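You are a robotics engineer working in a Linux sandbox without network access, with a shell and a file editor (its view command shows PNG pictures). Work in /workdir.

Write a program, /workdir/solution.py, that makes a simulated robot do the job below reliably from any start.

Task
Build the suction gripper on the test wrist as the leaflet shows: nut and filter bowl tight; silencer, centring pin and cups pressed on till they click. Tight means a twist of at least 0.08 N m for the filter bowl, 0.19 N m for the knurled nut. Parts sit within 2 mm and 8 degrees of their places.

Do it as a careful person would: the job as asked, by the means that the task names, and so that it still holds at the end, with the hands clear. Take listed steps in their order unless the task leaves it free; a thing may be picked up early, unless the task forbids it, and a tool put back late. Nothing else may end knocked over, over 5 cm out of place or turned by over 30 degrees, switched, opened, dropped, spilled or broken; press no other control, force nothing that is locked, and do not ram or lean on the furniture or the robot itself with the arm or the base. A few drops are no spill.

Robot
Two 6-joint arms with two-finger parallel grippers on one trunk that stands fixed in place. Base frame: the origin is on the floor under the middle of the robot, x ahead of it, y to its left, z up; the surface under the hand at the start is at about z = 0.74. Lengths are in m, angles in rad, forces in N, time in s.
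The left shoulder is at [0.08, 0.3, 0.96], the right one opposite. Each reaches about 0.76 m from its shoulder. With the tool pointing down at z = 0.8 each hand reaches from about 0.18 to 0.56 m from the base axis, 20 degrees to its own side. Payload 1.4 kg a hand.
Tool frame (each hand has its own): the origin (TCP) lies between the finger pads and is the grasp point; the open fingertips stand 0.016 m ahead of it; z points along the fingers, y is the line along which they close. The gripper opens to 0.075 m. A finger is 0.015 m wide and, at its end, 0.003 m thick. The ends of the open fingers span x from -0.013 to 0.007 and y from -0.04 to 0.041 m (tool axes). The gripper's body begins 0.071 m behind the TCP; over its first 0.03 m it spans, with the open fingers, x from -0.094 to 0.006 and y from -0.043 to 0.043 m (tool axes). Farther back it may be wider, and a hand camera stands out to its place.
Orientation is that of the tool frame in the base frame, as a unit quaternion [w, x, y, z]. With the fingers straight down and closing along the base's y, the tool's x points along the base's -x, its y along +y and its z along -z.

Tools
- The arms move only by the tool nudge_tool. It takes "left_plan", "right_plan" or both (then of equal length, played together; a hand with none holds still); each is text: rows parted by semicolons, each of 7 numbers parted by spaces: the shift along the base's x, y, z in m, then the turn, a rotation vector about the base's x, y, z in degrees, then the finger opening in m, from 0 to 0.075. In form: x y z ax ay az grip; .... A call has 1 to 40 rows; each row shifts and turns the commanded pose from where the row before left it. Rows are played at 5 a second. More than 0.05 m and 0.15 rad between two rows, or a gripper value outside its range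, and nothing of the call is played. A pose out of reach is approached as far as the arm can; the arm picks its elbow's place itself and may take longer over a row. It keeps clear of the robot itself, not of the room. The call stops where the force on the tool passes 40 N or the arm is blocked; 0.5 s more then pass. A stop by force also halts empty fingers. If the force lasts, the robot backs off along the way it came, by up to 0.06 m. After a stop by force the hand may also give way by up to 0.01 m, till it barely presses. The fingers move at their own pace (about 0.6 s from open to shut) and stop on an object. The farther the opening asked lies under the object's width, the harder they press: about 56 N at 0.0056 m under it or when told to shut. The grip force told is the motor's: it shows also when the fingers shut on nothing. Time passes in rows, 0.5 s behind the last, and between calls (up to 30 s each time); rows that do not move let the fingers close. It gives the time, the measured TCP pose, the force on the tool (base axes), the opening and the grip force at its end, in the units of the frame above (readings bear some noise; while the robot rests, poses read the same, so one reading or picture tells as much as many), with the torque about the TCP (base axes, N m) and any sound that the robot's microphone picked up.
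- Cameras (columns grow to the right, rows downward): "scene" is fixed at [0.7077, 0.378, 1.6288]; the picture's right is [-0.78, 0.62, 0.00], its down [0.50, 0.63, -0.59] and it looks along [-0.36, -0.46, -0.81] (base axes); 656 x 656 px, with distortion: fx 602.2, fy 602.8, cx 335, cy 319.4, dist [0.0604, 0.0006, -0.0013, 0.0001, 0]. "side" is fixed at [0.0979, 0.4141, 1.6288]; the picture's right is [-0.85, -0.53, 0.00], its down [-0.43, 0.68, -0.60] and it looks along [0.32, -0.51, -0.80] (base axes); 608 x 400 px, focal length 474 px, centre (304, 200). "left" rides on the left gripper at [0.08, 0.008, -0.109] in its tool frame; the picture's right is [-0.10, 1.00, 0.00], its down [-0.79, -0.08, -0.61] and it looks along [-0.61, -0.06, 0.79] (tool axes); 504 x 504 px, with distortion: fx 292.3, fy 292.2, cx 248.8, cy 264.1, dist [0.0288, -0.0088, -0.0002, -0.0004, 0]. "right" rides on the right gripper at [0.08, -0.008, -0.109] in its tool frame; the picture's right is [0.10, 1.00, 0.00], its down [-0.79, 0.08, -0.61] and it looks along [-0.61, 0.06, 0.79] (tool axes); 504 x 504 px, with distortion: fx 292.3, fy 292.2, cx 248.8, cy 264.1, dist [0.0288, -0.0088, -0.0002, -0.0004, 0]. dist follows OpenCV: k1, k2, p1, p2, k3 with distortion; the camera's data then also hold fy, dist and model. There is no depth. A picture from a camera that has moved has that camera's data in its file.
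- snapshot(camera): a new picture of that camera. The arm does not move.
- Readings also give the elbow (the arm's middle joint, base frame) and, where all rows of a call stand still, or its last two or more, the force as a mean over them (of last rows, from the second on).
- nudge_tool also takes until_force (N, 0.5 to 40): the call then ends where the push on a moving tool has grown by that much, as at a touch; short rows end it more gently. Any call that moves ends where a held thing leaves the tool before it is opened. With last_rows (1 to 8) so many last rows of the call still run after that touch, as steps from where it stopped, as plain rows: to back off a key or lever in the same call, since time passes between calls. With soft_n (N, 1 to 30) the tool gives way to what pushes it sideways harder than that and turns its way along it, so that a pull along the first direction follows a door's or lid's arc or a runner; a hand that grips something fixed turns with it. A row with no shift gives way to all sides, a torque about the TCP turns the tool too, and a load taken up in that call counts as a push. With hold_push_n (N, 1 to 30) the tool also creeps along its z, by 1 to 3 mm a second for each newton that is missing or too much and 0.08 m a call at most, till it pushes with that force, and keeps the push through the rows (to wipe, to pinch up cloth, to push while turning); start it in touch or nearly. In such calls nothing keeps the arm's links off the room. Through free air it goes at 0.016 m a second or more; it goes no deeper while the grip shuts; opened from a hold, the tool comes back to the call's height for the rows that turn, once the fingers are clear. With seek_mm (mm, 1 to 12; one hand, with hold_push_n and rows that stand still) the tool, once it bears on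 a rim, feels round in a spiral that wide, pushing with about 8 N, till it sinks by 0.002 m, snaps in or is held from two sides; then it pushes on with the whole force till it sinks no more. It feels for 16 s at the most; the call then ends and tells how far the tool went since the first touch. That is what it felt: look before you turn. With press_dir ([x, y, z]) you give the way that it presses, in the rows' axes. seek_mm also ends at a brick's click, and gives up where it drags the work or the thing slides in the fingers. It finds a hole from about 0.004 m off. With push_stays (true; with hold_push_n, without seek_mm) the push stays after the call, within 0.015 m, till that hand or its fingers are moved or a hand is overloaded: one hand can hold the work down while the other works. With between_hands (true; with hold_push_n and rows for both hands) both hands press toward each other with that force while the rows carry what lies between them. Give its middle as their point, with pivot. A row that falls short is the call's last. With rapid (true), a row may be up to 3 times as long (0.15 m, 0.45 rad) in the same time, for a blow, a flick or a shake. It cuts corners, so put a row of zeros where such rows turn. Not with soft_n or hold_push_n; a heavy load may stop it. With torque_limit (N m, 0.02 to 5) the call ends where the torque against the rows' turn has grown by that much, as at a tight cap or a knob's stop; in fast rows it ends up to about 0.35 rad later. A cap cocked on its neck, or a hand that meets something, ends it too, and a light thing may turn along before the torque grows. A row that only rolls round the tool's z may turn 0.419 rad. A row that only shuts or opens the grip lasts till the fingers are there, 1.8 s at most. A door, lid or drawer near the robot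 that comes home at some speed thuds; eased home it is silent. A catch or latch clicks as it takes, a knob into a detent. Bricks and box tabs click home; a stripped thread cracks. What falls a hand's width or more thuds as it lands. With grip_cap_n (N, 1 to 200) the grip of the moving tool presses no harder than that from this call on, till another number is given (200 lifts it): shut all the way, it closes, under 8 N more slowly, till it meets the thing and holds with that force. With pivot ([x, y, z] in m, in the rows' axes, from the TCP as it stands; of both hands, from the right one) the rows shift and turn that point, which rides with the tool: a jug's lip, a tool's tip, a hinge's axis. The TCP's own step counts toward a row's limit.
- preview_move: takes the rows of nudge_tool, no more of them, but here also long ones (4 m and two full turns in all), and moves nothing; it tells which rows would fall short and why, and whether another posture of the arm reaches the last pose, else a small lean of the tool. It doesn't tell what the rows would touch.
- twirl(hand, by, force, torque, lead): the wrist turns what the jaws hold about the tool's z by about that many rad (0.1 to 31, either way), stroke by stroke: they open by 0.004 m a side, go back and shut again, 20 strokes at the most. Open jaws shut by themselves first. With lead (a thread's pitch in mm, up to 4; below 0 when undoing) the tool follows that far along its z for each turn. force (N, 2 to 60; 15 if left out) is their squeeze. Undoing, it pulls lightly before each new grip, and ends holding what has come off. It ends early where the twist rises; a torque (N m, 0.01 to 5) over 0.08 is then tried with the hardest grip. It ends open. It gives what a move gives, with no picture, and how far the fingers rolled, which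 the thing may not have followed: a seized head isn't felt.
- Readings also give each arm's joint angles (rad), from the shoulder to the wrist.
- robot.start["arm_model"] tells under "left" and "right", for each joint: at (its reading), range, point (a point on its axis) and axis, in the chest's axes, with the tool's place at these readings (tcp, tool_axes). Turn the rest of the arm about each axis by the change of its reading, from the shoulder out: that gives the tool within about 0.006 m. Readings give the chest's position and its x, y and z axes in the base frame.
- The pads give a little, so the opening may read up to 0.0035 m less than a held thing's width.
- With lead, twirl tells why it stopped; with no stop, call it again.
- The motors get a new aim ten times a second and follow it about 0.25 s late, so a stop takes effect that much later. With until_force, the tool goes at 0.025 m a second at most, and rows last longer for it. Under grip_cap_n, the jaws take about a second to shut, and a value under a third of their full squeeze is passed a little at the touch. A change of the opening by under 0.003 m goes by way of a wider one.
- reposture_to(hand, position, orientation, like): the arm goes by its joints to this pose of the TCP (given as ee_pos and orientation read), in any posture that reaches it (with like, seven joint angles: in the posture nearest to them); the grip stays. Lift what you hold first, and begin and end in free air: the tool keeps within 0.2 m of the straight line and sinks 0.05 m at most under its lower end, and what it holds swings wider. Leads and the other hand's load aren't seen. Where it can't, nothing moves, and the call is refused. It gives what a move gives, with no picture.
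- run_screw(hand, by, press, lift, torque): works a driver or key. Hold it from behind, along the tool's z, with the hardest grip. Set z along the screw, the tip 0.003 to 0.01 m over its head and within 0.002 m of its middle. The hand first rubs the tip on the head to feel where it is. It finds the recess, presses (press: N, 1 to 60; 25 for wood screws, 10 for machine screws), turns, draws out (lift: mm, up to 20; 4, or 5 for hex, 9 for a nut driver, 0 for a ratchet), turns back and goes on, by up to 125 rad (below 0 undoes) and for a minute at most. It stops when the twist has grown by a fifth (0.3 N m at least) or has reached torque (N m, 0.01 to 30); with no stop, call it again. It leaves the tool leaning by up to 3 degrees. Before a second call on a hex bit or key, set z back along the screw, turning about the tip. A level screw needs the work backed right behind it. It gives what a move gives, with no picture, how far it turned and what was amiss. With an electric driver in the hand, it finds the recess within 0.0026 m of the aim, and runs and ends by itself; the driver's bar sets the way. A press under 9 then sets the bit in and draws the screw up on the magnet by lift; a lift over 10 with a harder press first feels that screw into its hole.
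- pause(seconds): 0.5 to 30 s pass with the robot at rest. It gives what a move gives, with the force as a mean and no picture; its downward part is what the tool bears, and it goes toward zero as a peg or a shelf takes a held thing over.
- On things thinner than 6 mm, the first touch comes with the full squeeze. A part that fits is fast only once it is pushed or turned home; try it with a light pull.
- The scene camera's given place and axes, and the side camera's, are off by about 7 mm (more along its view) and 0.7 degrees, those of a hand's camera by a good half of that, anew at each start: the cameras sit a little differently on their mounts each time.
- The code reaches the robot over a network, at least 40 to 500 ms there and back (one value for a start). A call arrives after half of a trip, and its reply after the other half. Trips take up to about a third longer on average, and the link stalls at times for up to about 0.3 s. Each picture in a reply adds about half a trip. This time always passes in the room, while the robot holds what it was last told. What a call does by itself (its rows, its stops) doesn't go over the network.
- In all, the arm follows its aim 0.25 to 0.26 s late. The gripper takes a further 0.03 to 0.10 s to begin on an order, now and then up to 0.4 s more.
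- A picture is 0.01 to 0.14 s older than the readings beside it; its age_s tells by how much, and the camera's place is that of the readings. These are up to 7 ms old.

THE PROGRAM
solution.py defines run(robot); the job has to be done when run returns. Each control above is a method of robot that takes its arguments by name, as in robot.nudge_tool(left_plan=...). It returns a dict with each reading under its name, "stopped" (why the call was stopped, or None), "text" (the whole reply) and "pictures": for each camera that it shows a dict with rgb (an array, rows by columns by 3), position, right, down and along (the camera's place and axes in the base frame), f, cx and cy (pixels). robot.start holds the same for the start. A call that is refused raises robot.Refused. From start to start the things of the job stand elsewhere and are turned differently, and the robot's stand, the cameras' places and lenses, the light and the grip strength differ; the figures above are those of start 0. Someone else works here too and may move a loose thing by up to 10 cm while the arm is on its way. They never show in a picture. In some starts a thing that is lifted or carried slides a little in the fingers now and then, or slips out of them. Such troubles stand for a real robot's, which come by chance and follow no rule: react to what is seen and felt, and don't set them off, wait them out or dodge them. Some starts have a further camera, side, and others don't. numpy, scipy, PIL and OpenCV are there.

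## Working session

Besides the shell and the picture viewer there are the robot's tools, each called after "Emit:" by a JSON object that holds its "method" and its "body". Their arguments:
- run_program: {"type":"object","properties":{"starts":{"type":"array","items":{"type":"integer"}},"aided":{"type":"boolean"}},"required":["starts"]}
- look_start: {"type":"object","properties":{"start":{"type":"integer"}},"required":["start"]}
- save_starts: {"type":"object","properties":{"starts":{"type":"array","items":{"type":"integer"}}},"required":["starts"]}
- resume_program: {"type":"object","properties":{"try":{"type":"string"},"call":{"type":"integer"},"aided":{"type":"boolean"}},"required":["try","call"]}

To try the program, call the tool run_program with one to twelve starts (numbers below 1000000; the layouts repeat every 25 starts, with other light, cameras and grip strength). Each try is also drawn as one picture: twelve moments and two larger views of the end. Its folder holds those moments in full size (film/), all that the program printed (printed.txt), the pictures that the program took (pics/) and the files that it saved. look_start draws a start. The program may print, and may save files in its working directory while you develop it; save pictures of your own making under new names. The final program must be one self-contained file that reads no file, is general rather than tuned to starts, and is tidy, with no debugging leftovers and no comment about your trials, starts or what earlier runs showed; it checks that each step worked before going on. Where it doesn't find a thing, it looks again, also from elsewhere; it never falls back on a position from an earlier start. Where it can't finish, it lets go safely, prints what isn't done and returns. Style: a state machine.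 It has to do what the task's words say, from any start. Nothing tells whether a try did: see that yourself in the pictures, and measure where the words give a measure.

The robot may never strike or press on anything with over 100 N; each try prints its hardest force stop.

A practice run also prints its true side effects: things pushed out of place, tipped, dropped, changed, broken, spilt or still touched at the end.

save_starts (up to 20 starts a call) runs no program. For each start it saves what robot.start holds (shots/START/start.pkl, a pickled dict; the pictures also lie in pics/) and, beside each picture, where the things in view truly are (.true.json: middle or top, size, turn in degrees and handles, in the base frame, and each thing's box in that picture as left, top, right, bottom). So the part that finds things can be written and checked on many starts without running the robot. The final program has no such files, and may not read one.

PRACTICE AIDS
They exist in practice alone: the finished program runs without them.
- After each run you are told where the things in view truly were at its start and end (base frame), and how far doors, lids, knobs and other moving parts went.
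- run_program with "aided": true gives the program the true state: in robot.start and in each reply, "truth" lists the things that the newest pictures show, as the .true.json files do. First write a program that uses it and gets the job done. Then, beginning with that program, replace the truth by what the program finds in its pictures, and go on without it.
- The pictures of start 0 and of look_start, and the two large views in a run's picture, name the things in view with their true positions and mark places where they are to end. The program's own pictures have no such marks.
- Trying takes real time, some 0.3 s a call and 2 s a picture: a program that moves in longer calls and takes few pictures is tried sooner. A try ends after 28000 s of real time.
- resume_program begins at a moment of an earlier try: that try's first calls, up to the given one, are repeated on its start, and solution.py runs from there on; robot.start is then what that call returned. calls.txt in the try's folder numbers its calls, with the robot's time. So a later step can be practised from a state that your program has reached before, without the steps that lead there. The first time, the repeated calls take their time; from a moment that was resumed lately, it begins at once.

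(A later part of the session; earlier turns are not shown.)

```bash
cd /workdir; cat dev/drops5.py; diff -r /tmp/src_v2 src | head -400
```

```text
CAP=420
class Job(Job):
    """experiment: drop parts on the wrist's plate or the rack, find them, put them aside"""
    def tr(self,kind,at):
        T=sorted([t for t in REC.truth if t['name']==kind.name],key=lambda t:np.linalg.norm(t['centre'][:2]-at[:2]))[:1]
        return [((np.array(t['centre'])-self.wrist.pose[:3,3])*1000).round().astype(int).tolist()+[t['tilt']] for t in T]
    def choose(self):
        d=self.__dict__; W=self.wrist.pose[:3,3]
        rng=d.setdefault('rng',np.random.default_rng(int(abs(self.robot.start['truth'][0]['centre'][0]*1000+self.robot.start['truth'][1]['yaw']))))
        if 'todo' not in d:
            K=[MANIFOLD,KEEPER,COUPLING,EJECTOR,MANIFOLD,KEEPER,STEM,NUT,CUP,BOWL,SILENCER,PIN,CARTRIDGE,ELEMENT]
            self.todo=[K[k] for k in rng.permutation(len(K))]; self.want=[p for p in self.loose() if not stands(p.pose) and p.sure]; self.tries=0
            log('===== RESULT survey',[k.name for k in self.missing()],[(p.kind.name,round(lean_of(p.pose)/DEG)) for p in self.want])
        self.attempts=0; self.early=[]; self.seat=None
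        self.want=[p for p in self.want if p.known and p.parent is self.world.table and not p.relays]
        if self.want and self.tries<4:
            self.tries+=1; self.part=self.want[0]; self.move=self.plan(self.part,False)
            if self.move.arm: return self.approach
            log('===== RESULT   no plan')
        self.want=[]; self.tries=self.setbacks=0; self.snags=[]
        if not self.todo: return None
        ps=[p for p in self.loose(self.todo.pop(0)) if stands(p.pose) and p.sure]
        if not ps: return self.choose
        part=self.part=min(ps,key=lambda p:abs(p.pose[0,3]-.42)); kind=part.kind
        self.move=self.plan(part,False)
        if not self.move.arm: return self.choose
        self.toppled=set(); self.strayed=set()
        self.use(self.move.arm); self.travel(self.arm,shifted(part.pose@self.move.grasp,UP*HOVER),self.move.opening); self.sight(part); self.take(part,self.move.grasp); arm=self.arm; ob=self.obstacles()
        rack=rng.random()<.45
        for k in range(200):
            if rack and k<100: at=apply(self.bodies(RACK)[0].pose,(rng.uniform(-.1,.05),rng.uniform(-.008,.008)-(rng.uniform(0,.03) if kind.period else 0),.035))
            else:
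                a=rng.uniform(np.pi*.4,np.pi*1.6); r=.037+kind.width/2+rng.uniform(0,.02 if kind.period else .008); at=W+(r*np.cos(a),r*np.sin(a),rng.choice([.04,.07,.1,.13]))
            goal=frame(at,rotation(UP*rng.uniform(-1.2,1.2))@part.pose[:3,:3])@inverse(part.local)
            if arm.hand.solve(goal)[1]>.1 and ob.gap(hand_shape(round(kind.width/MM+4)),goal)>.01 and ob.gap(kind.shape,goal@part.local)>.004: break
        with contextlib.suppress(Trouble): self.travel(arm,goal)
        at=part.pose[:3,3].copy()
        arm.set_grip(min(kind.width+.004,.075)); arm.set_grip(0.0)
        self.forget(part); arm.load=self.part=None; self.hints=[]; self.lift(); self.unseen=.05; self.strayed={kind}; old=[(b,b.pose) for b in self.loose()]
        new=lambda:[b for b in self.loose() if not any(b is o and np.linalg.norm((b.pose-p)[:3,3])<.01 for o,p in old) or b is part]
        for turn in (0,.6,-.6,0):
            self.glance(apply(new()[0].pose,new()[0].shape.middle*UP) if new() else np.r_[at[:2],TABLE],.22 if new() else .27,turn)
            if any(b.sure and b.kind is kind and b.right_way>=.8 for b in new()): break
        log('===== RESULT',_nm(type('K',(),dict(kind=kind))),'true',self.tr(kind,at),'found',[(_nm(b),b.sure,((apply(b.pose,b.shape.middle*UP)-W)*1000).round().astype(int).tolist(),round(lean_of(b.pose)/DEG),round(float(b.merit),2)) for b in new()])
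        self.unseen=0.0; self.want=[b for b in new() if b.sure and b.kind is kind and self.ground(apply(b.local,kind.shape.skin)).any()]
        return self.choose
    def relay(self):
        r=super().relay(); log('===== RESULT   put aside',self.tr(self.part.kind,self.part.pose[:3,3]),round(lean_of(self.part.pose)/DEG)); return r
diff -r /tmp/src_v2/25_parts.py src/25_parts.py
133a134
> LEDGES = [(WRIST, (0.055, 0.04985), 7.6 * MM), (RACK, (0.113, 0.018), 3.8 * MM), (RACK, (0.1, 0.017), 15 * MM)]
diff -r /tmp/src_v2/35_search.py src/35_search.py
30a31,43
> def propped(shape, pose, ground):
>     """The pose in which a thing comes to rest on uneven ground: it tips as long as that lowers its middle."""
>     tips = np.array([np.eye(3)] + [rotation(way) for way in at_height(circle(1.5 * DEG, count=24), 0)])
>     middle, turn = apply(pose, shape.middle * UP), np.eye(3)
>     for _ in range(20):
>         points = (apply(pose, np.vstack([shape.skin, shape.corners])) - middle) @ (tips @ turn).swapaxes(1, 2)
>         heights = (ground(points + middle) - points[..., 2]).max(1)
>         turn = tips[heights.argmin()] @ turn
>         if not heights.argmin():
>             break
>     return frame(np.r_[middle[:2], heights.min()], turn) @ frame(-middle) @ pose
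> 
> 
58c71
<     view is the table's pose in the camera, and doubt its covariance.
---
>     view is the table's pose in the camera, and doubt its covariance. ground gives the height of the fixtures' ledges.
61c74
<     def __init__(self, picture, view, doubt, screens, region, distance):
---
>     def __init__(self, picture, view, doubt, screens, region, distance, ground):
63c76
<         self.region, self.distance, self.eye = region, distance, inverse(view)[:3, 3]
---
>         self.region, self.distance, self.ground, self.eye = region, distance, ground, inverse(view)[:3, 3]
65,66c78,79
<         fixtures = [body for body in screens if body[0] in (WRIST.standing, RACK.standing)]
<         edges = picture.edges * (self.free | picture.silhouette(fixtures, 2))[..., None]
---
>         self.bare = ~picture.silhouette([body for body in screens if body[0] not in (WRIST.standing, RACK.standing)], 2)
>         edges = picture.edges * self.bare[..., None]
90,93c103,108
<     def propose(self, template):
<         """The likeliest poses on the table."""
<         spots, seeds = self.spots(template.mark[2])
<         if template.kind not in FIXTURES:
---
>     def propose(self, template, level=0.0):
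>         """The likeliest poses on the table, or on the ledge of that level."""
>         spots, seeds = self.spots(level + template.mark[2])
>         if level:
>             seeds &= (self.colours[template.kind.colour] & self.bare)[::2, ::2] & (self.ground(spots) == level)
>         elif template.kind not in FIXTURES:
113a129,148
>     def finds(self, template, levels):
>         """The fitted proposals. Those that reach over a ledge's edge are fitted again, propped on it."""
>         finds = [Find(self, template, pose) for level in levels for pose in self.propose(template, level)]
>         shape = template.kind.shape
>         for pose in [found.pose for found in finds if found.support > 0.25]:
>             rest = pose
>             for _ in range(2):
>                 rest = propped(shape, self.in_line(shape, pose, rest), self.ground)
>             if self.raised(shape, rest) and np.abs(apply(rest - pose, shape.corners)).max() > 1.5 * MM:
>                 finds.append(Find(self, template, self.in_line(shape, pose, rest)))
>         return finds
> 
>     def raised(self, shape, pose):
>         return self.ground(apply(pose, shape.skin)).any()
> 
>     def in_line(self, shape, seen, pose):
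>         """The pose shifted level, till the picture shows its middle where it shows that of the seen one."""
>         ray, middle = (apply(place, shape.middle * UP) - self.eye for place in (seen, pose))
>         return shifted(pose, ray * middle[2] / ray[2] - middle)
> 
133c168
<         tilt = 1 if template.upright else 11 if self.kind is STEM else 4
---
>         tilt = 1 if abs(pose[2, 2]) > 0.999 else 11 if self.kind is STEM else 4
144c179
<         self.merit = (fit.support + fit.weakest) / 2 * min(1, shown + 0.15) * (search.on_mat(self.cover) > 0.25)
---
>         self.support = (fit.support + fit.weakest) / 2 * min(1, shown + 0.15)
147d181
<         ray = apply(fitted, middle) - search.eye
149c183,185
<         self.pose = frame(search.eye + ray * (apply(pose, middle) - search.eye)[2] / ray[2] - axes @ middle, axes)
---
>         self.pose = search.in_line(template.shape, fitted, frame(apply(pose, middle) - axes @ middle, axes))
>         on_mat = search.on_mat(self.cover) > 0.25 and search.free[self.cover].sum() > 0.4 * self.cover.sum()
>         self.merit = self.support if on_mat else (self.support - 0.1) * search.raised(template.shape, self.pose)
diff -r /tmp/src_v2/70_plan.py src/70_plan.py
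165c165
<     return upright_grasps(kind, pose[2, 2] < 0) if abs(pose[2, 2]) > 0.95 else lying_grasps(kind, pose)
---
>     return upright_grasps(kind, pose[2, 2] < 0) if kind.period or abs(pose[2, 2]) > 0.95 else lying_grasps(kind, pose)
diff -r /tmp/src_v2/80_cell.py src/80_cell.py
15c15
<         self.wrist, self.picture, self.toppled, self.hints = None, None, set(), []
---
>         self.wrist, self.picture, self.toppled, self.strayed, self.hints = None, None, set(), set(), []
119a120,128
>     def ground(self, points):
>         """How high the fixtures' ledges stand under points in the table's frame."""
>         heights = np.zeros(points.shape[:-1])
>         for kind, extent, level in LEDGES:
>             for fixture in self.bodies(kind):
>                 within = np.abs(apply(inverse(fixture.pose) @ self.world.table.pose, points)[..., :2]) < extent
>                 heights[within.all(-1)] = level
>         return heights
> 
122c131,132
<         return Search(self.picture, view, rates @ self.world.covariance @ rates.T, self.screens(arm), region, distance)
---
>         doubt = rates @ self.world.covariance @ rates.T
>         return Search(self.picture, view, doubt, self.screens(arm), region, distance, self.ground)
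153,155c163,167
<             finds = [Find(search, template, pose) for kind in kinds
<                      for template in templates_of(kind)[:None if kind in self.toppled and kind in missing else 1]
<                      for pose in search.propose(template)]
---
>             finds = []
>             for kind in kinds:
>                 levels = [0.0] + [level for _, _, level in LEDGES if kind in missing and kind in self.strayed]
>                 for template in templates_of(kind)[:None if kind in missing and kind in self.toppled else 1]:
>                     finds += search.finds(template, levels)
157c169
<                 if found.merit > FOUND and (found.cover & search.free).sum() > 0.4 * found.cover.sum():
---
>                 if found.merit > FOUND and search.bare[found.cover].sum() > 0.5 * found.cover.sum():
162c174
<                     body.merit, search.free = found.merit, search.free & ~found.cover
---
>                     body.merit, search.free[found.cover], search.bare[found.cover] = found.merit, False, False
174c186
<         tilt = 12 if lying and beside else 1 if lying else 0.15
---
>         tilt = 5 if beside and abs(pose[2, 2]) < 0.999 else 1 if lying else 0.15
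diff -r /tmp/src_v2/90_job.py src/90_job.py
90c90,91
<             self.toppled.update(self.missing() if turn else ())
---
>             self.strayed.update(self.missing() if turn else ())
>             self.toppled |= self.strayed
```

```bash
cd /workdir; cat src/00_head.py src/90_job.py
```

```text
"""Builds the suction gripper on the test wrist, in the leaflet's order.

Models of the parts are fitted to the hand cameras' pictures. One filter takes in all fits, and so learns where the
things are and how far each arm lies off its readings. The state machine at the end of the file does the job.
"""
import contextlib
import functools
import itertools

import cv2
import numpy as np
from scipy.linalg import block_diag
from scipy.spatial import ConvexHull
from scipy.spatial.transform import Rotation

PIXEL_ORIGIN = 0.5
FAINT_EDGE = 0.05
EDGE_NOISE = 1.0
# ---------------------------------------------------------------- the state machine

MOST_ATTEMPTS, MOST_SETBACKS, MOST_VIEWS = 30, 14, 90


class GiveUp(Exception):
    """The job can't be finished."""


def apart(body, other):
    return np.linalg.norm((body.pose - other.pose)[:2, 3])


class Job(Bench):
    """Each state is a method that does one step, checks it and returns the next state."""

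    def __init__(self, robot):
        super().__init__(robot)
        self.seats, self.seat, self.part, self.move, self.insertion = leaflet(), None, None, None, None
        self.attempts, self.setbacks, self.views, self.trouble, self.regrasp = 0, 0, 0, None, False
        self.lookouts = [(y, turn) for turn in (0.0, 0.5, -0.5) for y in (-0.2, 0.1, -0.45, 0.35)]
        self.trials, self.tour, self.early = list(itertools.product(self.arms, (0.4, -0.4))), [], []

    def run(self):
        state = self.locate
        while state:
            try:
                state = state()
            except GiveUp as reason:
                print(f"Giving up: {reason}.")
                state = self.abandon
            except Exception as trouble:
                self.trouble, state = trouble, self.recover

    # -- finding things

    def glance(self, point, distance, turn=0.0, arms=None):
        if self.go_to_view(point, distance, turn, arms):
            self.look(self.arm, search=True)

    def locate(self):
        """Looks from high up for the test wrist and the leaflet."""
        if self.lookouts and not self.bodies(BOARD):
            y, turn = self.lookouts.pop(0)
            self.glance(np.array([0.5, y, TABLE]), 0.4, turn)
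            return self.locate
        if not self.wrist:
            raise GiveUp("the test wrist wasn't found")
        self.lookouts, self.unseen = [], 0.05
        self.trials.sort(key=lambda trial: trial[0] is not self.arm)
        return self.calibrate

    def calibrate(self):
        """Shows each arm the test wrist from two sides, which tells how far the arm is off its readings."""
        if not self.trials:
            return self.begin_survey
        arm, turn = self.trials.pop(0)
        self.glance(apply(self.wrist.pose, UP * 0.04), 0.28, turn, [arm])
        return self.calibrate

    def begin_survey(self):
        rows = [(x, y) for k, y in enumerate((0.11, 0.29, -0.07, -0.25)) for x in (0.11, -0.04, -0.19)[::(-1) ** k]]
        points = [np.r_[self.wrist.pose[:2, 3] + row, TABLE] for row in rows]
        if self.hints:
            points.sort(key=lambda point: np.linalg.norm(point - self.hints[-1]))
        self.tour = [(point, turn) for turn in (0.0, 0.6, -0.6) for point in points]
        self.views, self.unseen = 0, 0.05
        return self.survey

    def survey(self):
        """Looks round until every part has been seen twice, or there is nowhere left to look."""
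        unsure, self.views = self.unsure(), self.views + 1
        if self.views > MOST_VIEWS or not (unsure or self.missing() and (self.hints or self.tour)):
            self.hints, self.tour, self.unseen = [], [], 0.0
            self.early = [part for part in self.loose()
                          if part.sure and (not stands(part.pose) or self.walled_in(part))]
            return self.choose
        if unsure:
            part = min(unsure, key=lambda part: apart(part, self.arm.hand))
            part.visits += 1
            turn = 0.4 * (-1) ** part.visits
            if part.right_way < 1 and abs(part.pose[2, 2]) < 0.5:
                axis, ray = part.pose[:2, 2], part.pose[:2, 3] - self.arm.chain.root[:2]
                turn = wrap(np.arctan2(*axis[::-1]) - np.arctan2(*ray[::-1]) + turn / 3, np.pi)
            self.glance(apply(part.pose, part.shape.middle * UP), 0.22, turn)
        elif self.hints:
            self.glance(self.hints.pop(), 0.27)
        else:
            point, turn = self.tour.pop(0)
            self.strayed.update(self.missing() if turn else ())
            self.toppled |= self.strayed
            self.glance(point, 0.27, turn)
        return self.survey

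    # -- deciding

    def open_seat(self, kind=None):
        """The next seat to be filled, of all or for a kind of part; of like ones, the farthest from the robot."""
        seats = [seat for seat in self.seats if not seat.done and kind in (None, seat.kind)]
        return max((seat for seat in seats if seat.kind is seats[0].kind), default=None,
                   key=lambda seat: round(self.place_of(seat)[0, 3] / 0.02))

    def walled_in(self, part):
        """Whether the growing gripper would keep the hand from the part."""
        if not self.open_seat(part.kind) or apart(part, self.wrist) > 0.25:
            return False
        last = max(k for k, seat in enumerate(self.seats) if seat.kind is part.kind)
        coming = [(seat.kind.shape, self.place_of(seat)) for seat in self.seats[:last] if not seat.part]
        earlier = [other for other in self.loose() if PARTS.index(other.kind) <= PARTS.index(part.kind)]
        now, then = (Carry(self.arms, self.obstacles(*earlier, further=more), part).least() for more in ([], coming))
        return then > max(now + 1, EASY)

    def neighbours(self, parts):
        return [other for other in self.loose() if other not in parts and self.open_seat(other.kind) and any(
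            apart(other, part) < 0.06 + part.shape.radius + other.shape.radius for part in parts)]

    def plan(self, part, may_seat=True):
        seat = self.open_seat(part.kind)
        goals = alike(part.kind, shifted(self.place_of(seat), UP * (seat.loose - seat.height)))
        return Carry(self.arms, self.obstacles(part), part).best(goals, seat.rise, may_seat and seat is self.seat)

    def choose(self):
        """Picks the next move: first what can't wait, then the part that is due, else what stands in its way."""
        self.seat, self.part, self.attempts = self.open_seat(), None, self.attempts + 1
        if not self.seat:
            return self.finish
        if self.attempts > MOST_ATTEMPTS:
            raise GiveUp(f"the {self.seat.kind.name} couldn't be fitted")
        if self.seat.part:
            return self.screw
        if self.unsure() or self.hints and self.missing():
            return self.begin_survey
        due = self.loose(self.seat.kind)
        early = [part for part in self.loose() if part in self.early and self.open_seat(part.kind)]
        for part in early * (self.attempts < MOST_ATTEMPTS / 2) + due + self.neighbours(due):
            self.part, self.move = part, self.plan(part, stands(part.pose))
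            if self.move.arm:
                return self.approach
        raise GiveUp(f"the {self.seat.kind.name} " + ("can't be reached" if due else "wasn't found"))

    # -- moving a part

    def approach(self):
        """Hovers over the part. If it isn't quite as it was thought to be, the move is planned anew."""
        part, move, before = self.part, self.move, self.part.local
        self.use(move.arm)
        self.travel(move.arm, shifted(part.pose @ move.grasp, UP * HOVER), move.opening)
        self.sight(part, search=bool(self.missing()))
        step = step_between(before, part.local)
        changed = np.linalg.norm(step[:3]) > 6 * MM or np.linalg.norm(step[3:6 if part.kind.period else 5]) > 5 * DEG
        return self.choose if changed else self.pick

    def pick(self):
        self.regrasp = not stands(self.part.pose)
        self.take(self.part, self.move.grasp)
        return self.carry

    def carry(self):
        """Plans the way on with the part as it really lies in the fingers."""
        self.regrasp |= self.check_load() is False
        self.move = self.plan(self.part, not self.regrasp)
        if not self.move.arm:
            raise Trouble(f"there is no place for the {self.part.kind.name}")
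        return self.insert if self.move.home else self.relay

    def relay(self):
        self.set_down(self.move.goal)
        self.early = [part for part in self.early if part is not self.part or not stands(part.pose)]
        return self.choose

    def insert(self):
        self.insertion = Insertion(self, self.seat, self.move.goal)
        self.insertion.run()
        return self.release

    def release(self):
        self.let_go(self.wrist)
        return self.check

    def check(self):
        """Makes sure that the part sits in its seat, if need be from other sides. One that doesn't is taken anew."""
        seat, part, insertion, there = self.seat, self.part, self.insertion, False
        for turn in (None, 0.5, -0.5):
            if turn is None or self.go_to_view(self.place_of(seat)[:3, 3], 0.22, turn):
                there = insertion.locate()
                if there and insertion.seated:
                    insertion.assume(max(insertion.offset[2], seat.height) if seat.torque else seat.height, SEATED)
                    part.seat, seat.part, self.part = seat, part, None
                    return self.screw if seat.torque else self.done
        part.hand_over(self.world.table, spread(0.5, 0.5))
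        self.insertion = None
        if not there:
            raise Lost(f"the {part.kind.name} isn't in its seat")
        return self.choose

    def screw(self):
        Screwing(self, self.seat).run()
        return self.done

    def done(self):
        self.seat.done, self.attempts, self.setbacks, self.insertion, self.snags = True, 0, 0, None, []
        return self.choose

    # -- when something goes wrong

    def recover(self):
        """Gets the hand clear. A part that it still holds is tried once more, then taken anew; a lost one is sought."""
        arm, part, self.setbacks = self.arm, self.part, self.setbacks + 1
        if self.setbacks > MOST_SETBACKS:
            raise GiveUp(self.trouble)
        print(f"Setback: {self.trouble}.")
        if not isinstance(self.trouble, Lost):
            self.snags.append(self.trouble.pose if isinstance(self.trouble, Barred) else arm.hand.pose)
        arm.relax()
        if self.holds() and arm.clicked and self.insertion and self.seat.clicks:
            self.insertion.pressed = True
            return self.release
        if self.holds():
            self.regrasp, self.insertion = self.regrasp or self.setbacks % 2 == 0, None
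            self.lift()
            return self.carry
        if part and self.insertion and np.hypot(*self.insertion.offset[:2]) < 0.01:
            return self.release if arm.load else self.check
        self.insertion = None
        if arm.load or part and isinstance(self.trouble, Lost):
            self.forget(part)
            arm.load = self.part = None
        if arm.opening > 2 * MM and arm.grip == 0:
            arm.set_grip(min(arm.opening + 2 * RELEASE_GAP + 2 * MM, WIDE_OPEN))
        if self.wrist and arm.hand.pose[2, 3] < TABLE + 0.2:
            self.lift()
        unfinished = [(self.lookouts, self.locate), (self.trials, self.calibrate), (self.tour, self.survey)]
        return next((state for left, state in unfinished if left), self.choose)

    def abandon(self):
        """Puts down what is held and clears the hands."""
            if self.holds():
                self.lift()
                move = self.plan(self.arm.load, False)
                if move.arm:
                    self.set_down(move.goal)
            if self.holds():
                pose = self.arm.hand.pose
                drop = apply(self.arm.load.pose, self.arm.load.shape.corners)[:, 2].min() - TABLE
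                with contextlib.suppress(Stopped):
                    self.arm.follow(self.arm.line(shifted(pose, -UP * drop), 0.005), touching=True, until_force=12)
                self.let_go(self.world.table)
        return self.finish

    def finish(self):
        for arm in sorted(self.arms, key=lambda arm: arm is not self.arm):
                self.park(arm)
        undone = [seat.kind.name + " (not tight)" * bool(seat.part) for seat in self.seats if not seat.done]
        print("Not done: " + ", ".join(undone) if undone else "The suction gripper is built.")


def run(robot):
    Job(robot).run()
```

```bash
cd /workdir; cat src/80_cell.py src/35_search.py
```

```text
# ---------------------------------------------------------------- seeing

GONE, SEEN, FOUND, PLAIN = 0.22, 0.36, 0.41, 0.46
NEAR = 0.37
ROUGH = [RACK, BOARD]
RACK_PLACE = (0.214, 0.02, 0)


class Cell:
    """The robot at its bench, and what its hand cameras tell of the things on it."""

    def __init__(self, robot):
        self.robot, self.world = robot, World()
        self.arms = [Arm(robot, self.world, side) for side in ("left", "right")]
        self.wrist, self.picture, self.toppled, self.strayed, self.hints = None, None, set(), set(), []
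        for arm in self.arms:
            self.see_fingers(arm, Picture(robot.start["pictures"][arm.side]))

    def bodies(self, kind):
        return [body for body in self.world.things() if body.kind is kind]

    def loose(self, kind=None):
        """The parts that stand or lie on the table, the surest first."""
        return sorted((body for body in self.world.things() if body.parent is self.world.table
                       and body.kind in ([kind] if kind else PARTS)), key=lambda body: -body.merit - body.sure)

    def missing(self):
        return [kind for kind in PARTS if sum(body.sure for body in self.bodies(kind)) < kind.count]

    def unsure(self):
        """The loose parts that are worth another look."""
        return [part for part in self.loose() if part.visits < 2 and (not part.sure or part.right_way < 0.8)]

    def forget(self, body):
        body.known = False
        if body.sure:
            self.toppled.add(body.kind)
            self.hints.append(np.r_[body.pose[:2, 3], TABLE])

    def screens(self, arm, without=None):
        view = inverse(arm.camera.pose)
        return [(body.shape, view @ body.pose) for body in self.world.things() + [other.hand for other in self.arms]
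                if body is not without]

    def see_fingers(self, arm, picture):
        fit = find(picture, [(arm.hand.shape, np.eye(4))], *self.world.expect(arm.hand, arm.camera),
                   self.screens(arm, arm.hand))
        if fit.support > 0.58:
            self.world.learn(arm.hand, arm.camera, fit)

    def see(self, arm, picture, body, slip=None):
        """Fits a known body in the picture: True if it is there, False if not, None if the picture can't tell.

        slip is the covariance of a step that it may or may not have made.
        """
        seen = arm.semblance if body is arm.load else body
        guess, covariance = self.world.expect(seen, arm.camera)
        if picture.shows(apply(guess, body.shape.corners)).mean() < 0.1:
            return None
        model, screens = [(body.shape, np.eye(4))], self.screens(arm, body)
        fit = find(picture, model, guess, covariance, screens)
        if slip is not None:
            other = find(picture, model, guess, covariance + slip, screens, most=3)
            if other.support > max(fit.support + 0.06, SEEN) and other.count > 0.7 * fit.count:
                body.doubt(slip)
                fit = other
        body.fit = fit
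        if fit.count < 30:
            return None
        if fit.support < SEEN or fit.weakest < GONE or fit.surprise > 30:
            return False
        self.world.learn(seen, arm.camera, fit, trusted=body.kind not in ROUGH)
        return True

    def review(self, arm, picture, body):
        """Sees a landmark, and keeps count of whether a loose part is still where it was."""
        there = self.see(arm, picture, body)
        if there is None or body not in self.loose():
            return
        if there:
            body.sure, body.hits, body.merit = True, min(body.hits + 1, 3), 0.7 * body.merit + 0.3 * body.fit.support
            if body.kind in self.toppled & PLAIN_TUBES.keys() and body.fit.support > PLAIN:
                self.tell_ends(picture, body)
        elif np.linalg.norm(body.fit.pose[:3, 3]) < NEAR and body.fit.count > 70:
            body.hits -= 4 if body.fit.support < GONE else 1
            if body.hits < 0:
                self.forget(body)

    def tell_ends(self, picture, tube):
        """Adds up what pictures say about which end of a tube is which."""
        evidence = tube.right_way + right_way_round(picture, tube.kind, tube.fit.pose)
        if evidence < 0:
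            self.place(tube.kind, tube.local @ tube.kind.flip, 1, tube)
        tube.right_way = min(abs(evidence), 2)

    def look(self, arm, part=None, slip=None, also=(), search=False):
        """Takes a picture and fits the landmarks in it, then the part. Tells of the part as see does."""
        self.picture = picture = arm.picture()
        marks = [body for body in self.world.things() if body is not part and (
            search if body.kind in ROUGH
            else body.parent is self.world.table or body.seat and body.kind.period or body in also)]
        marks.sort(key=lambda body: (body.kind is not WRIST and not body.sure, body.kind in ROUGH, -body.shape.size))
        for body in marks:
            self.review(arm, picture, body)
        there = part and self.see(arm, picture, part, slip)
        if search:
            self.discover_fixtures(arm)
        if search and self.wrist:
            self.discover(arm)
        return there

    def on_bench(self, x, y):
        """Whether a loose part may be there: beside the test wrist, and not under the leaflet."""
        free = (np.abs(x - self.wrist.local[0, 3] + 0.02) < 0.3) & (np.abs(y - self.wrist.local[1, 3] - 0.025) < 0.405)
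        for board in self.bodies(BOARD):
            across, back, _ = apply(inverse(board.local), np.stack([x.ravel(), y.ravel(), 0 * x.ravel()], 1)).T
            free &= ((np.abs(across) > 0.216) | (back < -0.005)).reshape(x.shape)
        return free

    def ground(self, points):
        """How high the fixtures' ledges stand under points in the table's frame."""
        heights = np.zeros(points.shape[:-1])
        for kind, extent, level in LEDGES:
            for fixture in self.bodies(kind):
                within = np.abs(apply(inverse(fixture.pose) @ self.world.table.pose, points)[..., :2]) < extent
                heights[within.all(-1)] = level
        return heights

    def search(self, arm, region, distance):
        view, rates = self.world.relation(self.world.table, arm.camera)
        doubt = rates @ self.world.covariance @ rates.T
        return Search(self.picture, view, doubt, self.screens(arm), region, distance, self.ground)

    def discover_fixtures(self, arm):
        """Searches the last picture for the test wrist, with the rack bolted down beside it, and the leaflet behind."""
        if not self.wrist:
            self.wrist = self.discover_fixture(arm, WRIST, lambda x, y: (x > 0.25) & (x < 0.7), 0.55)
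            if not self.wrist:
                return
            Body(self.world, RACK, self.wrist, frame(RACK_PLACE), spread((6, 6, 0.2), (0.1, 0.1, 1)))
        ahead, left = self.wrist.local[:2, 3] + (0.2, 0)
        if not self.bodies(BOARD):
            self.discover_fixture(arm, BOARD, lambda x, y: (np.abs(x - ahead) < 0.12) & (np.abs(y - left) < 0.2), 0.8)

    def discover_fixture(self, arm, kind, region, distance):
        search = self.search(arm, region, distance)
        for pose in search.propose(templates_of(kind)[0]):
            body = self.place(kind, pose, 30)
            fit = find(self.picture, [(body.shape, np.eye(4))], *self.world.expect(body, arm.camera), search.screens, 4)
            body.known = fit.weakest > FOUND and fit.count > 0.5 * len(kind.shape.edges)
            if body.known:
                self.world.learn(body, arm.camera, fit, trusted=False)
                return body

    def discover(self, arm):
        """Searches the last picture for what is missing, large things first, and for what looks like it."""
        missing = self.missing()
        if not missing:
            return
        search = self.search(arm, self.on_bench, NEAR)
        small = [kind for kind in PARTS if not kind.period and (kind in missing or kind.colour in ("white", "steel"))]
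        for kinds in ([kind for kind in missing if kind.period], small):
            finds = []
            for kind in kinds:
                levels = [0.0] + [level for _, _, level in LEDGES if kind in missing and kind in self.strayed]
                for template in templates_of(kind)[:None if kind in missing and kind in self.toppled else 1]:
                    finds += search.finds(template, levels)
            for found in sorted(finds, key=lambda found: -found.merit - 0.02 * stands(found.pose)):
                if found.merit > FOUND and search.bare[found.cover].sum() > 0.5 * found.cover.sum():
                    body = self.place(found.kind, found.pose, 30)
                    fit = Fit(self.picture, [(body.shape, np.eye(4))], *self.world.expect(body, arm.camera),
                              search.screens, found.fitted, (1.3, 0.9))
                    self.world.learn(body, arm.camera, fit, trusted=False)
                    body.merit, search.free[found.cover], search.bare[found.cover] = found.merit, False, False

    def place(self, kind, pose, doubt, body=None):
        """A body at a pose on the table, within doubt (mm). Beside a fixture it may rest on that."""
        if not body:
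            spares = [node for node in self.world.nodes if isinstance(node, Body) and not node.known]
            body = spares[0] if spares else Body(self.world, kind, None, pose, np.zeros((6, 6)))
            body.sure, body.hits, body.visits, body.relays = False, 0, 0, 0
        corners = apply(self.world.table.pose @ pose, kind.shape.corners)
        beside = kind not in FIXTURES and any(other.shape.distance(apply(inverse(other.pose), corners)).min() < 0.004
                                              for other in self.bodies(WRIST) + self.bodies(RACK))
        lying = abs(pose[2, 2]) < 0.95
        tilt = 5 if beside and abs(pose[2, 2]) < 0.999 else 1 if lying else 0.15
        pose = kind.settled(pose) if lying and not beside else pose
        errors = spread((doubt, doubt, 3 if beside else 0.2), (tilt, tilt, 1.5 + doubt / 4))
        body.kind, body.seat, body.right_way = kind, None, float(kind not in self.toppled & PLAIN_TUBES.keys())
        body.put(self.world.table, pose, about(kind.shape.middle * UP, in_own_axes(pose, errors)))
        return body
# ---------------------------------------------------------------- searching a picture

def colours(picture, mat):
    """Masks of the parts' colours, judged against the colour of the mat."""
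    light = cv2.GaussianBlur(np.log(picture.rgb.astype(np.float32) + 12), (0, 0), 1.0)
    light -= np.median(light[::2, ::2][mat | (mat.sum() < 200)], axis=0)
    red, green, blue = np.moveaxis(light, 2, 0)
    bright, warm, greenish = (red + green + blue) / 3, red - blue, green - (red + blue) / 2
    plain = (warm > -0.25) & (warm < 0.5) & (np.abs(greenish) < 0.12)
    return {"red": (warm > 0.4) & (greenish < 0.04), "brass": (warm > 0.4) & (greenish > 0.1 * warm),
            "green": (warm > -0.25) & (warm < 0.45) & (greenish > 0.14), "blue": warm < -0.28,
            "black": plain & (bright < -0.4), "white": plain & (warm > 0.08) & (bright > -0.25),
            "clear": plain & (bright > -0.3), "steel": plain, "mat": plain & (warm < 0.07) & (bright > -0.6)}


def right_way_round(picture, kind, pose):
    """How much (-1 to 1) the shade in a plain tube's mouth speaks for this pose in the camera, not for its reverse."""
    def shade(end):
        eye = inverse(end)[:3, 3]
        if kind is not BOWL and eye[2] > 0:
            return max(0.06, 0.25 * facing ** 2)
        sweep, inward = 1.8 if kind is BOWL else 2 * np.pi, np.arctan2(*(-np.sign(eye[2]) * eye[1::-1]))
        arc = at_height(circle(PLAIN_TUBES[kind], count=20, start=inward - sweep / 2, sweep=sweep), 0)
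        outside, inside = picture.sample(picture.project(apply(end, [1.28 * arc, 0.66 * arc]))).mean(2)
        return np.median(outside - inside)

    facing = abs(unit(inverse(pose)[:3, 3] - kind.shape.middle)[2])
    return np.clip((shade(pose) - shade(pose @ kind.flip)) / 0.06, -1, 1) * (facing > 0.4)


def propped(shape, pose, ground):
    """The pose in which a thing comes to rest on uneven ground: it tips as long as that lowers its middle."""
    tips = np.array([np.eye(3)] + [rotation(way) for way in at_height(circle(1.5 * DEG, count=24), 0)])
    middle, turn = apply(pose, shape.middle * UP), np.eye(3)
    for _ in range(20):
        points = (apply(pose, np.vstack([shape.skin, shape.corners])) - middle) @ (tips @ turn).swapaxes(1, 2)
        heights = (ground(points + middle) - points[..., 2]).max(1)
        turn = tips[heights.argmin()] @ turn
        if not heights.argmin():
            break
    return frame(np.r_[middle[:2], heights.min()], turn) @ frame(-middle) @ pose


class Template:
    """The edges to look for when a thing rests in some way, about the point that has its telling colour."""

    def __init__(self, kind, rest):
        self.kind, self.rest, self.mark = kind, rest, apply(rest, kind.mark)
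        self.upright = abs(rest[2, 2]) > 0.99
        self.shape = kind.standing if rest[2, 2] > 0.99 else kind.shape
        self.round = self.upright and not kind.period
        eye = apply(inverse(rest), self.mark + ((-0.17, 0, 0.23) if self.round else UP))
        points, tangents, weights = self.shape.outline_from(eye)
        keep = np.flatnonzero((weights > 0.5) & ~self.shape.hides(eye, points, -0.15 * MM))
        self.edges = np.float32([apply(rest, points[keep]) - self.mark, tangents[keep] @ rest[:3, :3].T])
        self.few = self.edges[:, np.linspace(0, len(keep) - 1, 48 if self.upright else 32).astype(int)]
        reach = np.linalg.norm(self.edges[0, :, :2], axis=1).max()
        self.coarse = int(reach > 0.035)
        turns = (FACING - 10 * DEG, FACING + 12 * DEG) if kind in FIXTURES else (0, kind.period or 2 * np.pi)
        self.turns = np.arange(*turns, (6 if self.coarse else 4) * MM / reach)


@functools.lru_cache(None)
def templates_of(kind):
    return [Template(kind, rest) for rest in kind.rests]


class Search:
    """Looks for things on a region of the table, up to some distance, where the known ones leave a picture free.

    view is the table's pose in the camera, and doubt its covariance. ground gives the height of the fixtures' ledges.
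    """

    def __init__(self, picture, view, doubt, screens, region, distance, ground):
        self.picture, self.view, self.doubt, self.screens = picture, view, doubt, screens
        self.region, self.distance, self.ground, self.eye = region, distance, ground, inverse(view)[:3, 3]
        self.free = ~picture.silhouette(screens, 2)
        self.bare = ~picture.silhouette([body for body in screens if body[0] not in (WRIST.standing, RACK.standing)], 2)
        edges = picture.edges * self.bare[..., None]
        self.edges = [cv2.GaussianBlur(edges, (0, 0), blur) for blur in (0.8, 2.0)]
        near = cv2.GaussianBlur(np.dstack([edges, np.hypot(edges[..., 0], edges[..., 1])])[::2, ::2], (0, 0), 3.5)
        self.busy = near[..., 2] - np.hypot(near[..., 0], near[..., 1]) > 0.012
        pixels = np.stack(np.meshgrid(*map(np.arange, picture.extent)), -1)[::2, ::2]
        self.rays = (picture.rays(pixels) @ view[:3, :3]).reshape(*pixels.shape[:2], 3)
        self.colours = colours(picture, self.free[::2, ::2] & self.spots(0.0)[1])
        self.busy &= cv2.blur(np.float32(self.colours["mat"] | ~self.free)[::2, ::2], (35, 35)) > 0.2

    def spots(self, height):
        """Where every other pixel's ray comes down to the height, and whether that is to be searched."""
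        lengths = (height - self.eye[2]) / np.minimum(self.rays[..., 2], -1e-3)
        spots = self.eye + self.rays * lengths[..., None]
        return spots, self.region(spots[..., 0], spots[..., 1]) & (lengths < self.distance)

    def scores(self, edges, origins, axes, coarse=0):
        """How well edge points and their tangents meet the picture, for each of many poses in the camera."""
        points, tangents = edges[:, None] @ np.float32(axes).reshape(-1, 3, 3).swapaxes(1, 2)
        points = np.float32(origins).reshape(-1, 1, 3) + points
        x, y = (tangents[..., k] * points[..., 2] - tangents[..., 2] * points[..., k] for k in (0, 1))
        seen = cv2.remap(self.edges[coarse], self.picture.project(points), None, cv2.INTER_LINEAR)
        met = (seen[..., 0] * (y * y - x * x) - seen[..., 1] * 2 * x * y) / (x * x + y * y + 1e-12)
        return np.maximum(met, -0.2).mean(1)

    def propose(self, template, level=0.0):
        """The likeliest poses on the table, or on the ledge of that level."""
        spots, seeds = self.spots(level + template.mark[2])
        if level:
            seeds &= (self.colours[template.kind.colour] & self.bare)[::2, ::2] & (self.ground(spots) == level)
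        elif template.kind not in FIXTURES:
            seeds &= (self.colours[template.kind.colour] & self.free)[::2, ::2] & (self.busy | bool(template.coarse))
        if template.coarse:
            seeds[1::2], seeds[:, 1::2] = False, False
        elif not template.upright:
            seeds &= np.indices(seeds.shape).sum(0) % 2 == 0
        spots, found = spots[seeds][::seeds.sum() // 20000 + 1], []
        if not len(spots):
            return found
        yaws = np.array([np.arctan2(*(spots - self.eye).T[1::-1])] if template.round else template.turns[:, None])
        scores = np.array([self.scores(template.few, apply(self.view, spots), self.view[:3, :3] @ turn_about(2, yaw),
                                       template.coarse) for yaw in yaws])
        yaws, scores = np.broadcast_to(yaws, scores.shape)[scores.argmax(0), np.arange(len(spots))], scores.max(0)
        least = (0.21 - 0.06 * template.coarse) * template.shape.contrast
        while len(found) <= template.kind.count and scores.max() > least:
            k = scores.argmax()
            found.append(frame(spots[k], yaw=yaws[k]))
            scores[np.linalg.norm(spots - spots[k], axis=1) < 0.012 + 0.02 * template.coarse] = 0
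        return [pose @ frame(yaw=turn) @ frame(-template.mark) @ template.rest
                for pose in found for turn in ((0.0,) if template.upright else (0.0, np.pi))]

    def finds(self, template, levels):
        """The fitted proposals. Those that reach over a ledge's edge are fitted again, propped on it."""
        finds = [Find(self, template, pose) for level in levels for pose in self.propose(template, level)]
        shape = template.kind.shape
        for pose in [found.pose for found in finds if found.support > 0.25]:
            rest = pose
            for _ in range(2):
                rest = propped(shape, self.in_line(shape, pose, rest), self.ground)
            if self.raised(shape, rest) and np.abs(apply(rest - pose, shape.corners)).max() > 1.5 * MM:
                finds.append(Find(self, template, self.in_line(shape, pose, rest)))
        return finds

    def raised(self, shape, pose):
        return self.ground(apply(pose, shape.skin)).any()

    def in_line(self, shape, seen, pose):
        """The pose shifted level, till the picture shows its middle where it shows that of the seen one."""
        ray, middle = (apply(place, shape.middle * UP) - self.eye for place in (seen, pose))
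        return shifted(pose, ray * middle[2] / ray[2] - middle)

    def best_turn(self, template, pose):
        """The pose in the camera turned about its own axis to where its holes and pins fit best."""
        turns = np.arange(0, template.kind.period, 2 * DEG)
        edges = template.edges + np.float32([template.mark, (0, 0, 0)])[:, None]
        scores = self.scores(edges, pose[:3, 3], pose[:3, :3] @ turn_about(2, turns))
        return pose @ frame(yaw=turns[scores.argmax()])

    def on_mat(self, cover):
        """How much of what lies round a patch of the picture is mat."""
        ring = (cv2.dilate(np.uint8(cover), disc(10)) > cv2.dilate(np.uint8(cover), disc(3))) & self.free
        return (self.colours["mat"] & ring).sum() / max(ring.sum(), 1)


class Find:
    """A proposal, fitted to the picture. Its merit tells how well it explains that."""

    def __init__(self, search, template, pose):
        self.kind, picture, model = template.kind, search.picture, [(template.shape, np.eye(4))]
        middle, guess = template.shape.middle * UP, search.view @ pose
        tilt = 1 if abs(pose[2, 2]) > 0.999 else 11 if self.kind is STEM else 4
        errors = about(middle, in_own_axes(pose, spread((12, 12, 2), (tilt, tilt, 6))))
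        errors += adjoint(inverse(pose)) @ search.doubt @ adjoint(inverse(pose)).T
        widths = (4, 3, 2, 1.3, 0.9) if template.coarse else (2.5, 1.6, 1.2, 0.9)
        fit = Fit(picture, model, guess, errors, search.screens, widths=widths)
        if self.kind in (COUPLING, MANIFOLD):
            fit = Fit(picture, model, search.best_turn(template, fit.pose), errors, search.screens, widths=(1.3, 0.9))
        eye = inverse(fit.pose)[:3, 3]
        points, _, weights = template.shape.outline_from(eye)
        shown = fit.count / weights[~template.shape.hides(eye, points, -0.15 * MM)].sum()
        self.cover = picture.silhouette([(template.shape, fit.pose)])
        self.support = (fit.support + fit.weakest) / 2 * min(1, shown + 0.15)
        fitted = inverse(search.view) @ fit.pose
        axes = rotation(UP * yaw_of(fitted @ inverse(pose))) @ pose[:3, :3] if template.upright else fitted[:3, :3]
        self.fitted = fit.pose
        self.pose = search.in_line(template.shape, fitted, frame(apply(pose, middle) - axes @ middle, axes))
        on_mat = search.on_mat(self.cover) > 0.25 and search.free[self.cover].sum() > 0.4 * self.cover.sum()
        self.merit = self.support if on_mat else (self.support - 0.1) * search.raised(template.shape, self.pose)
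```

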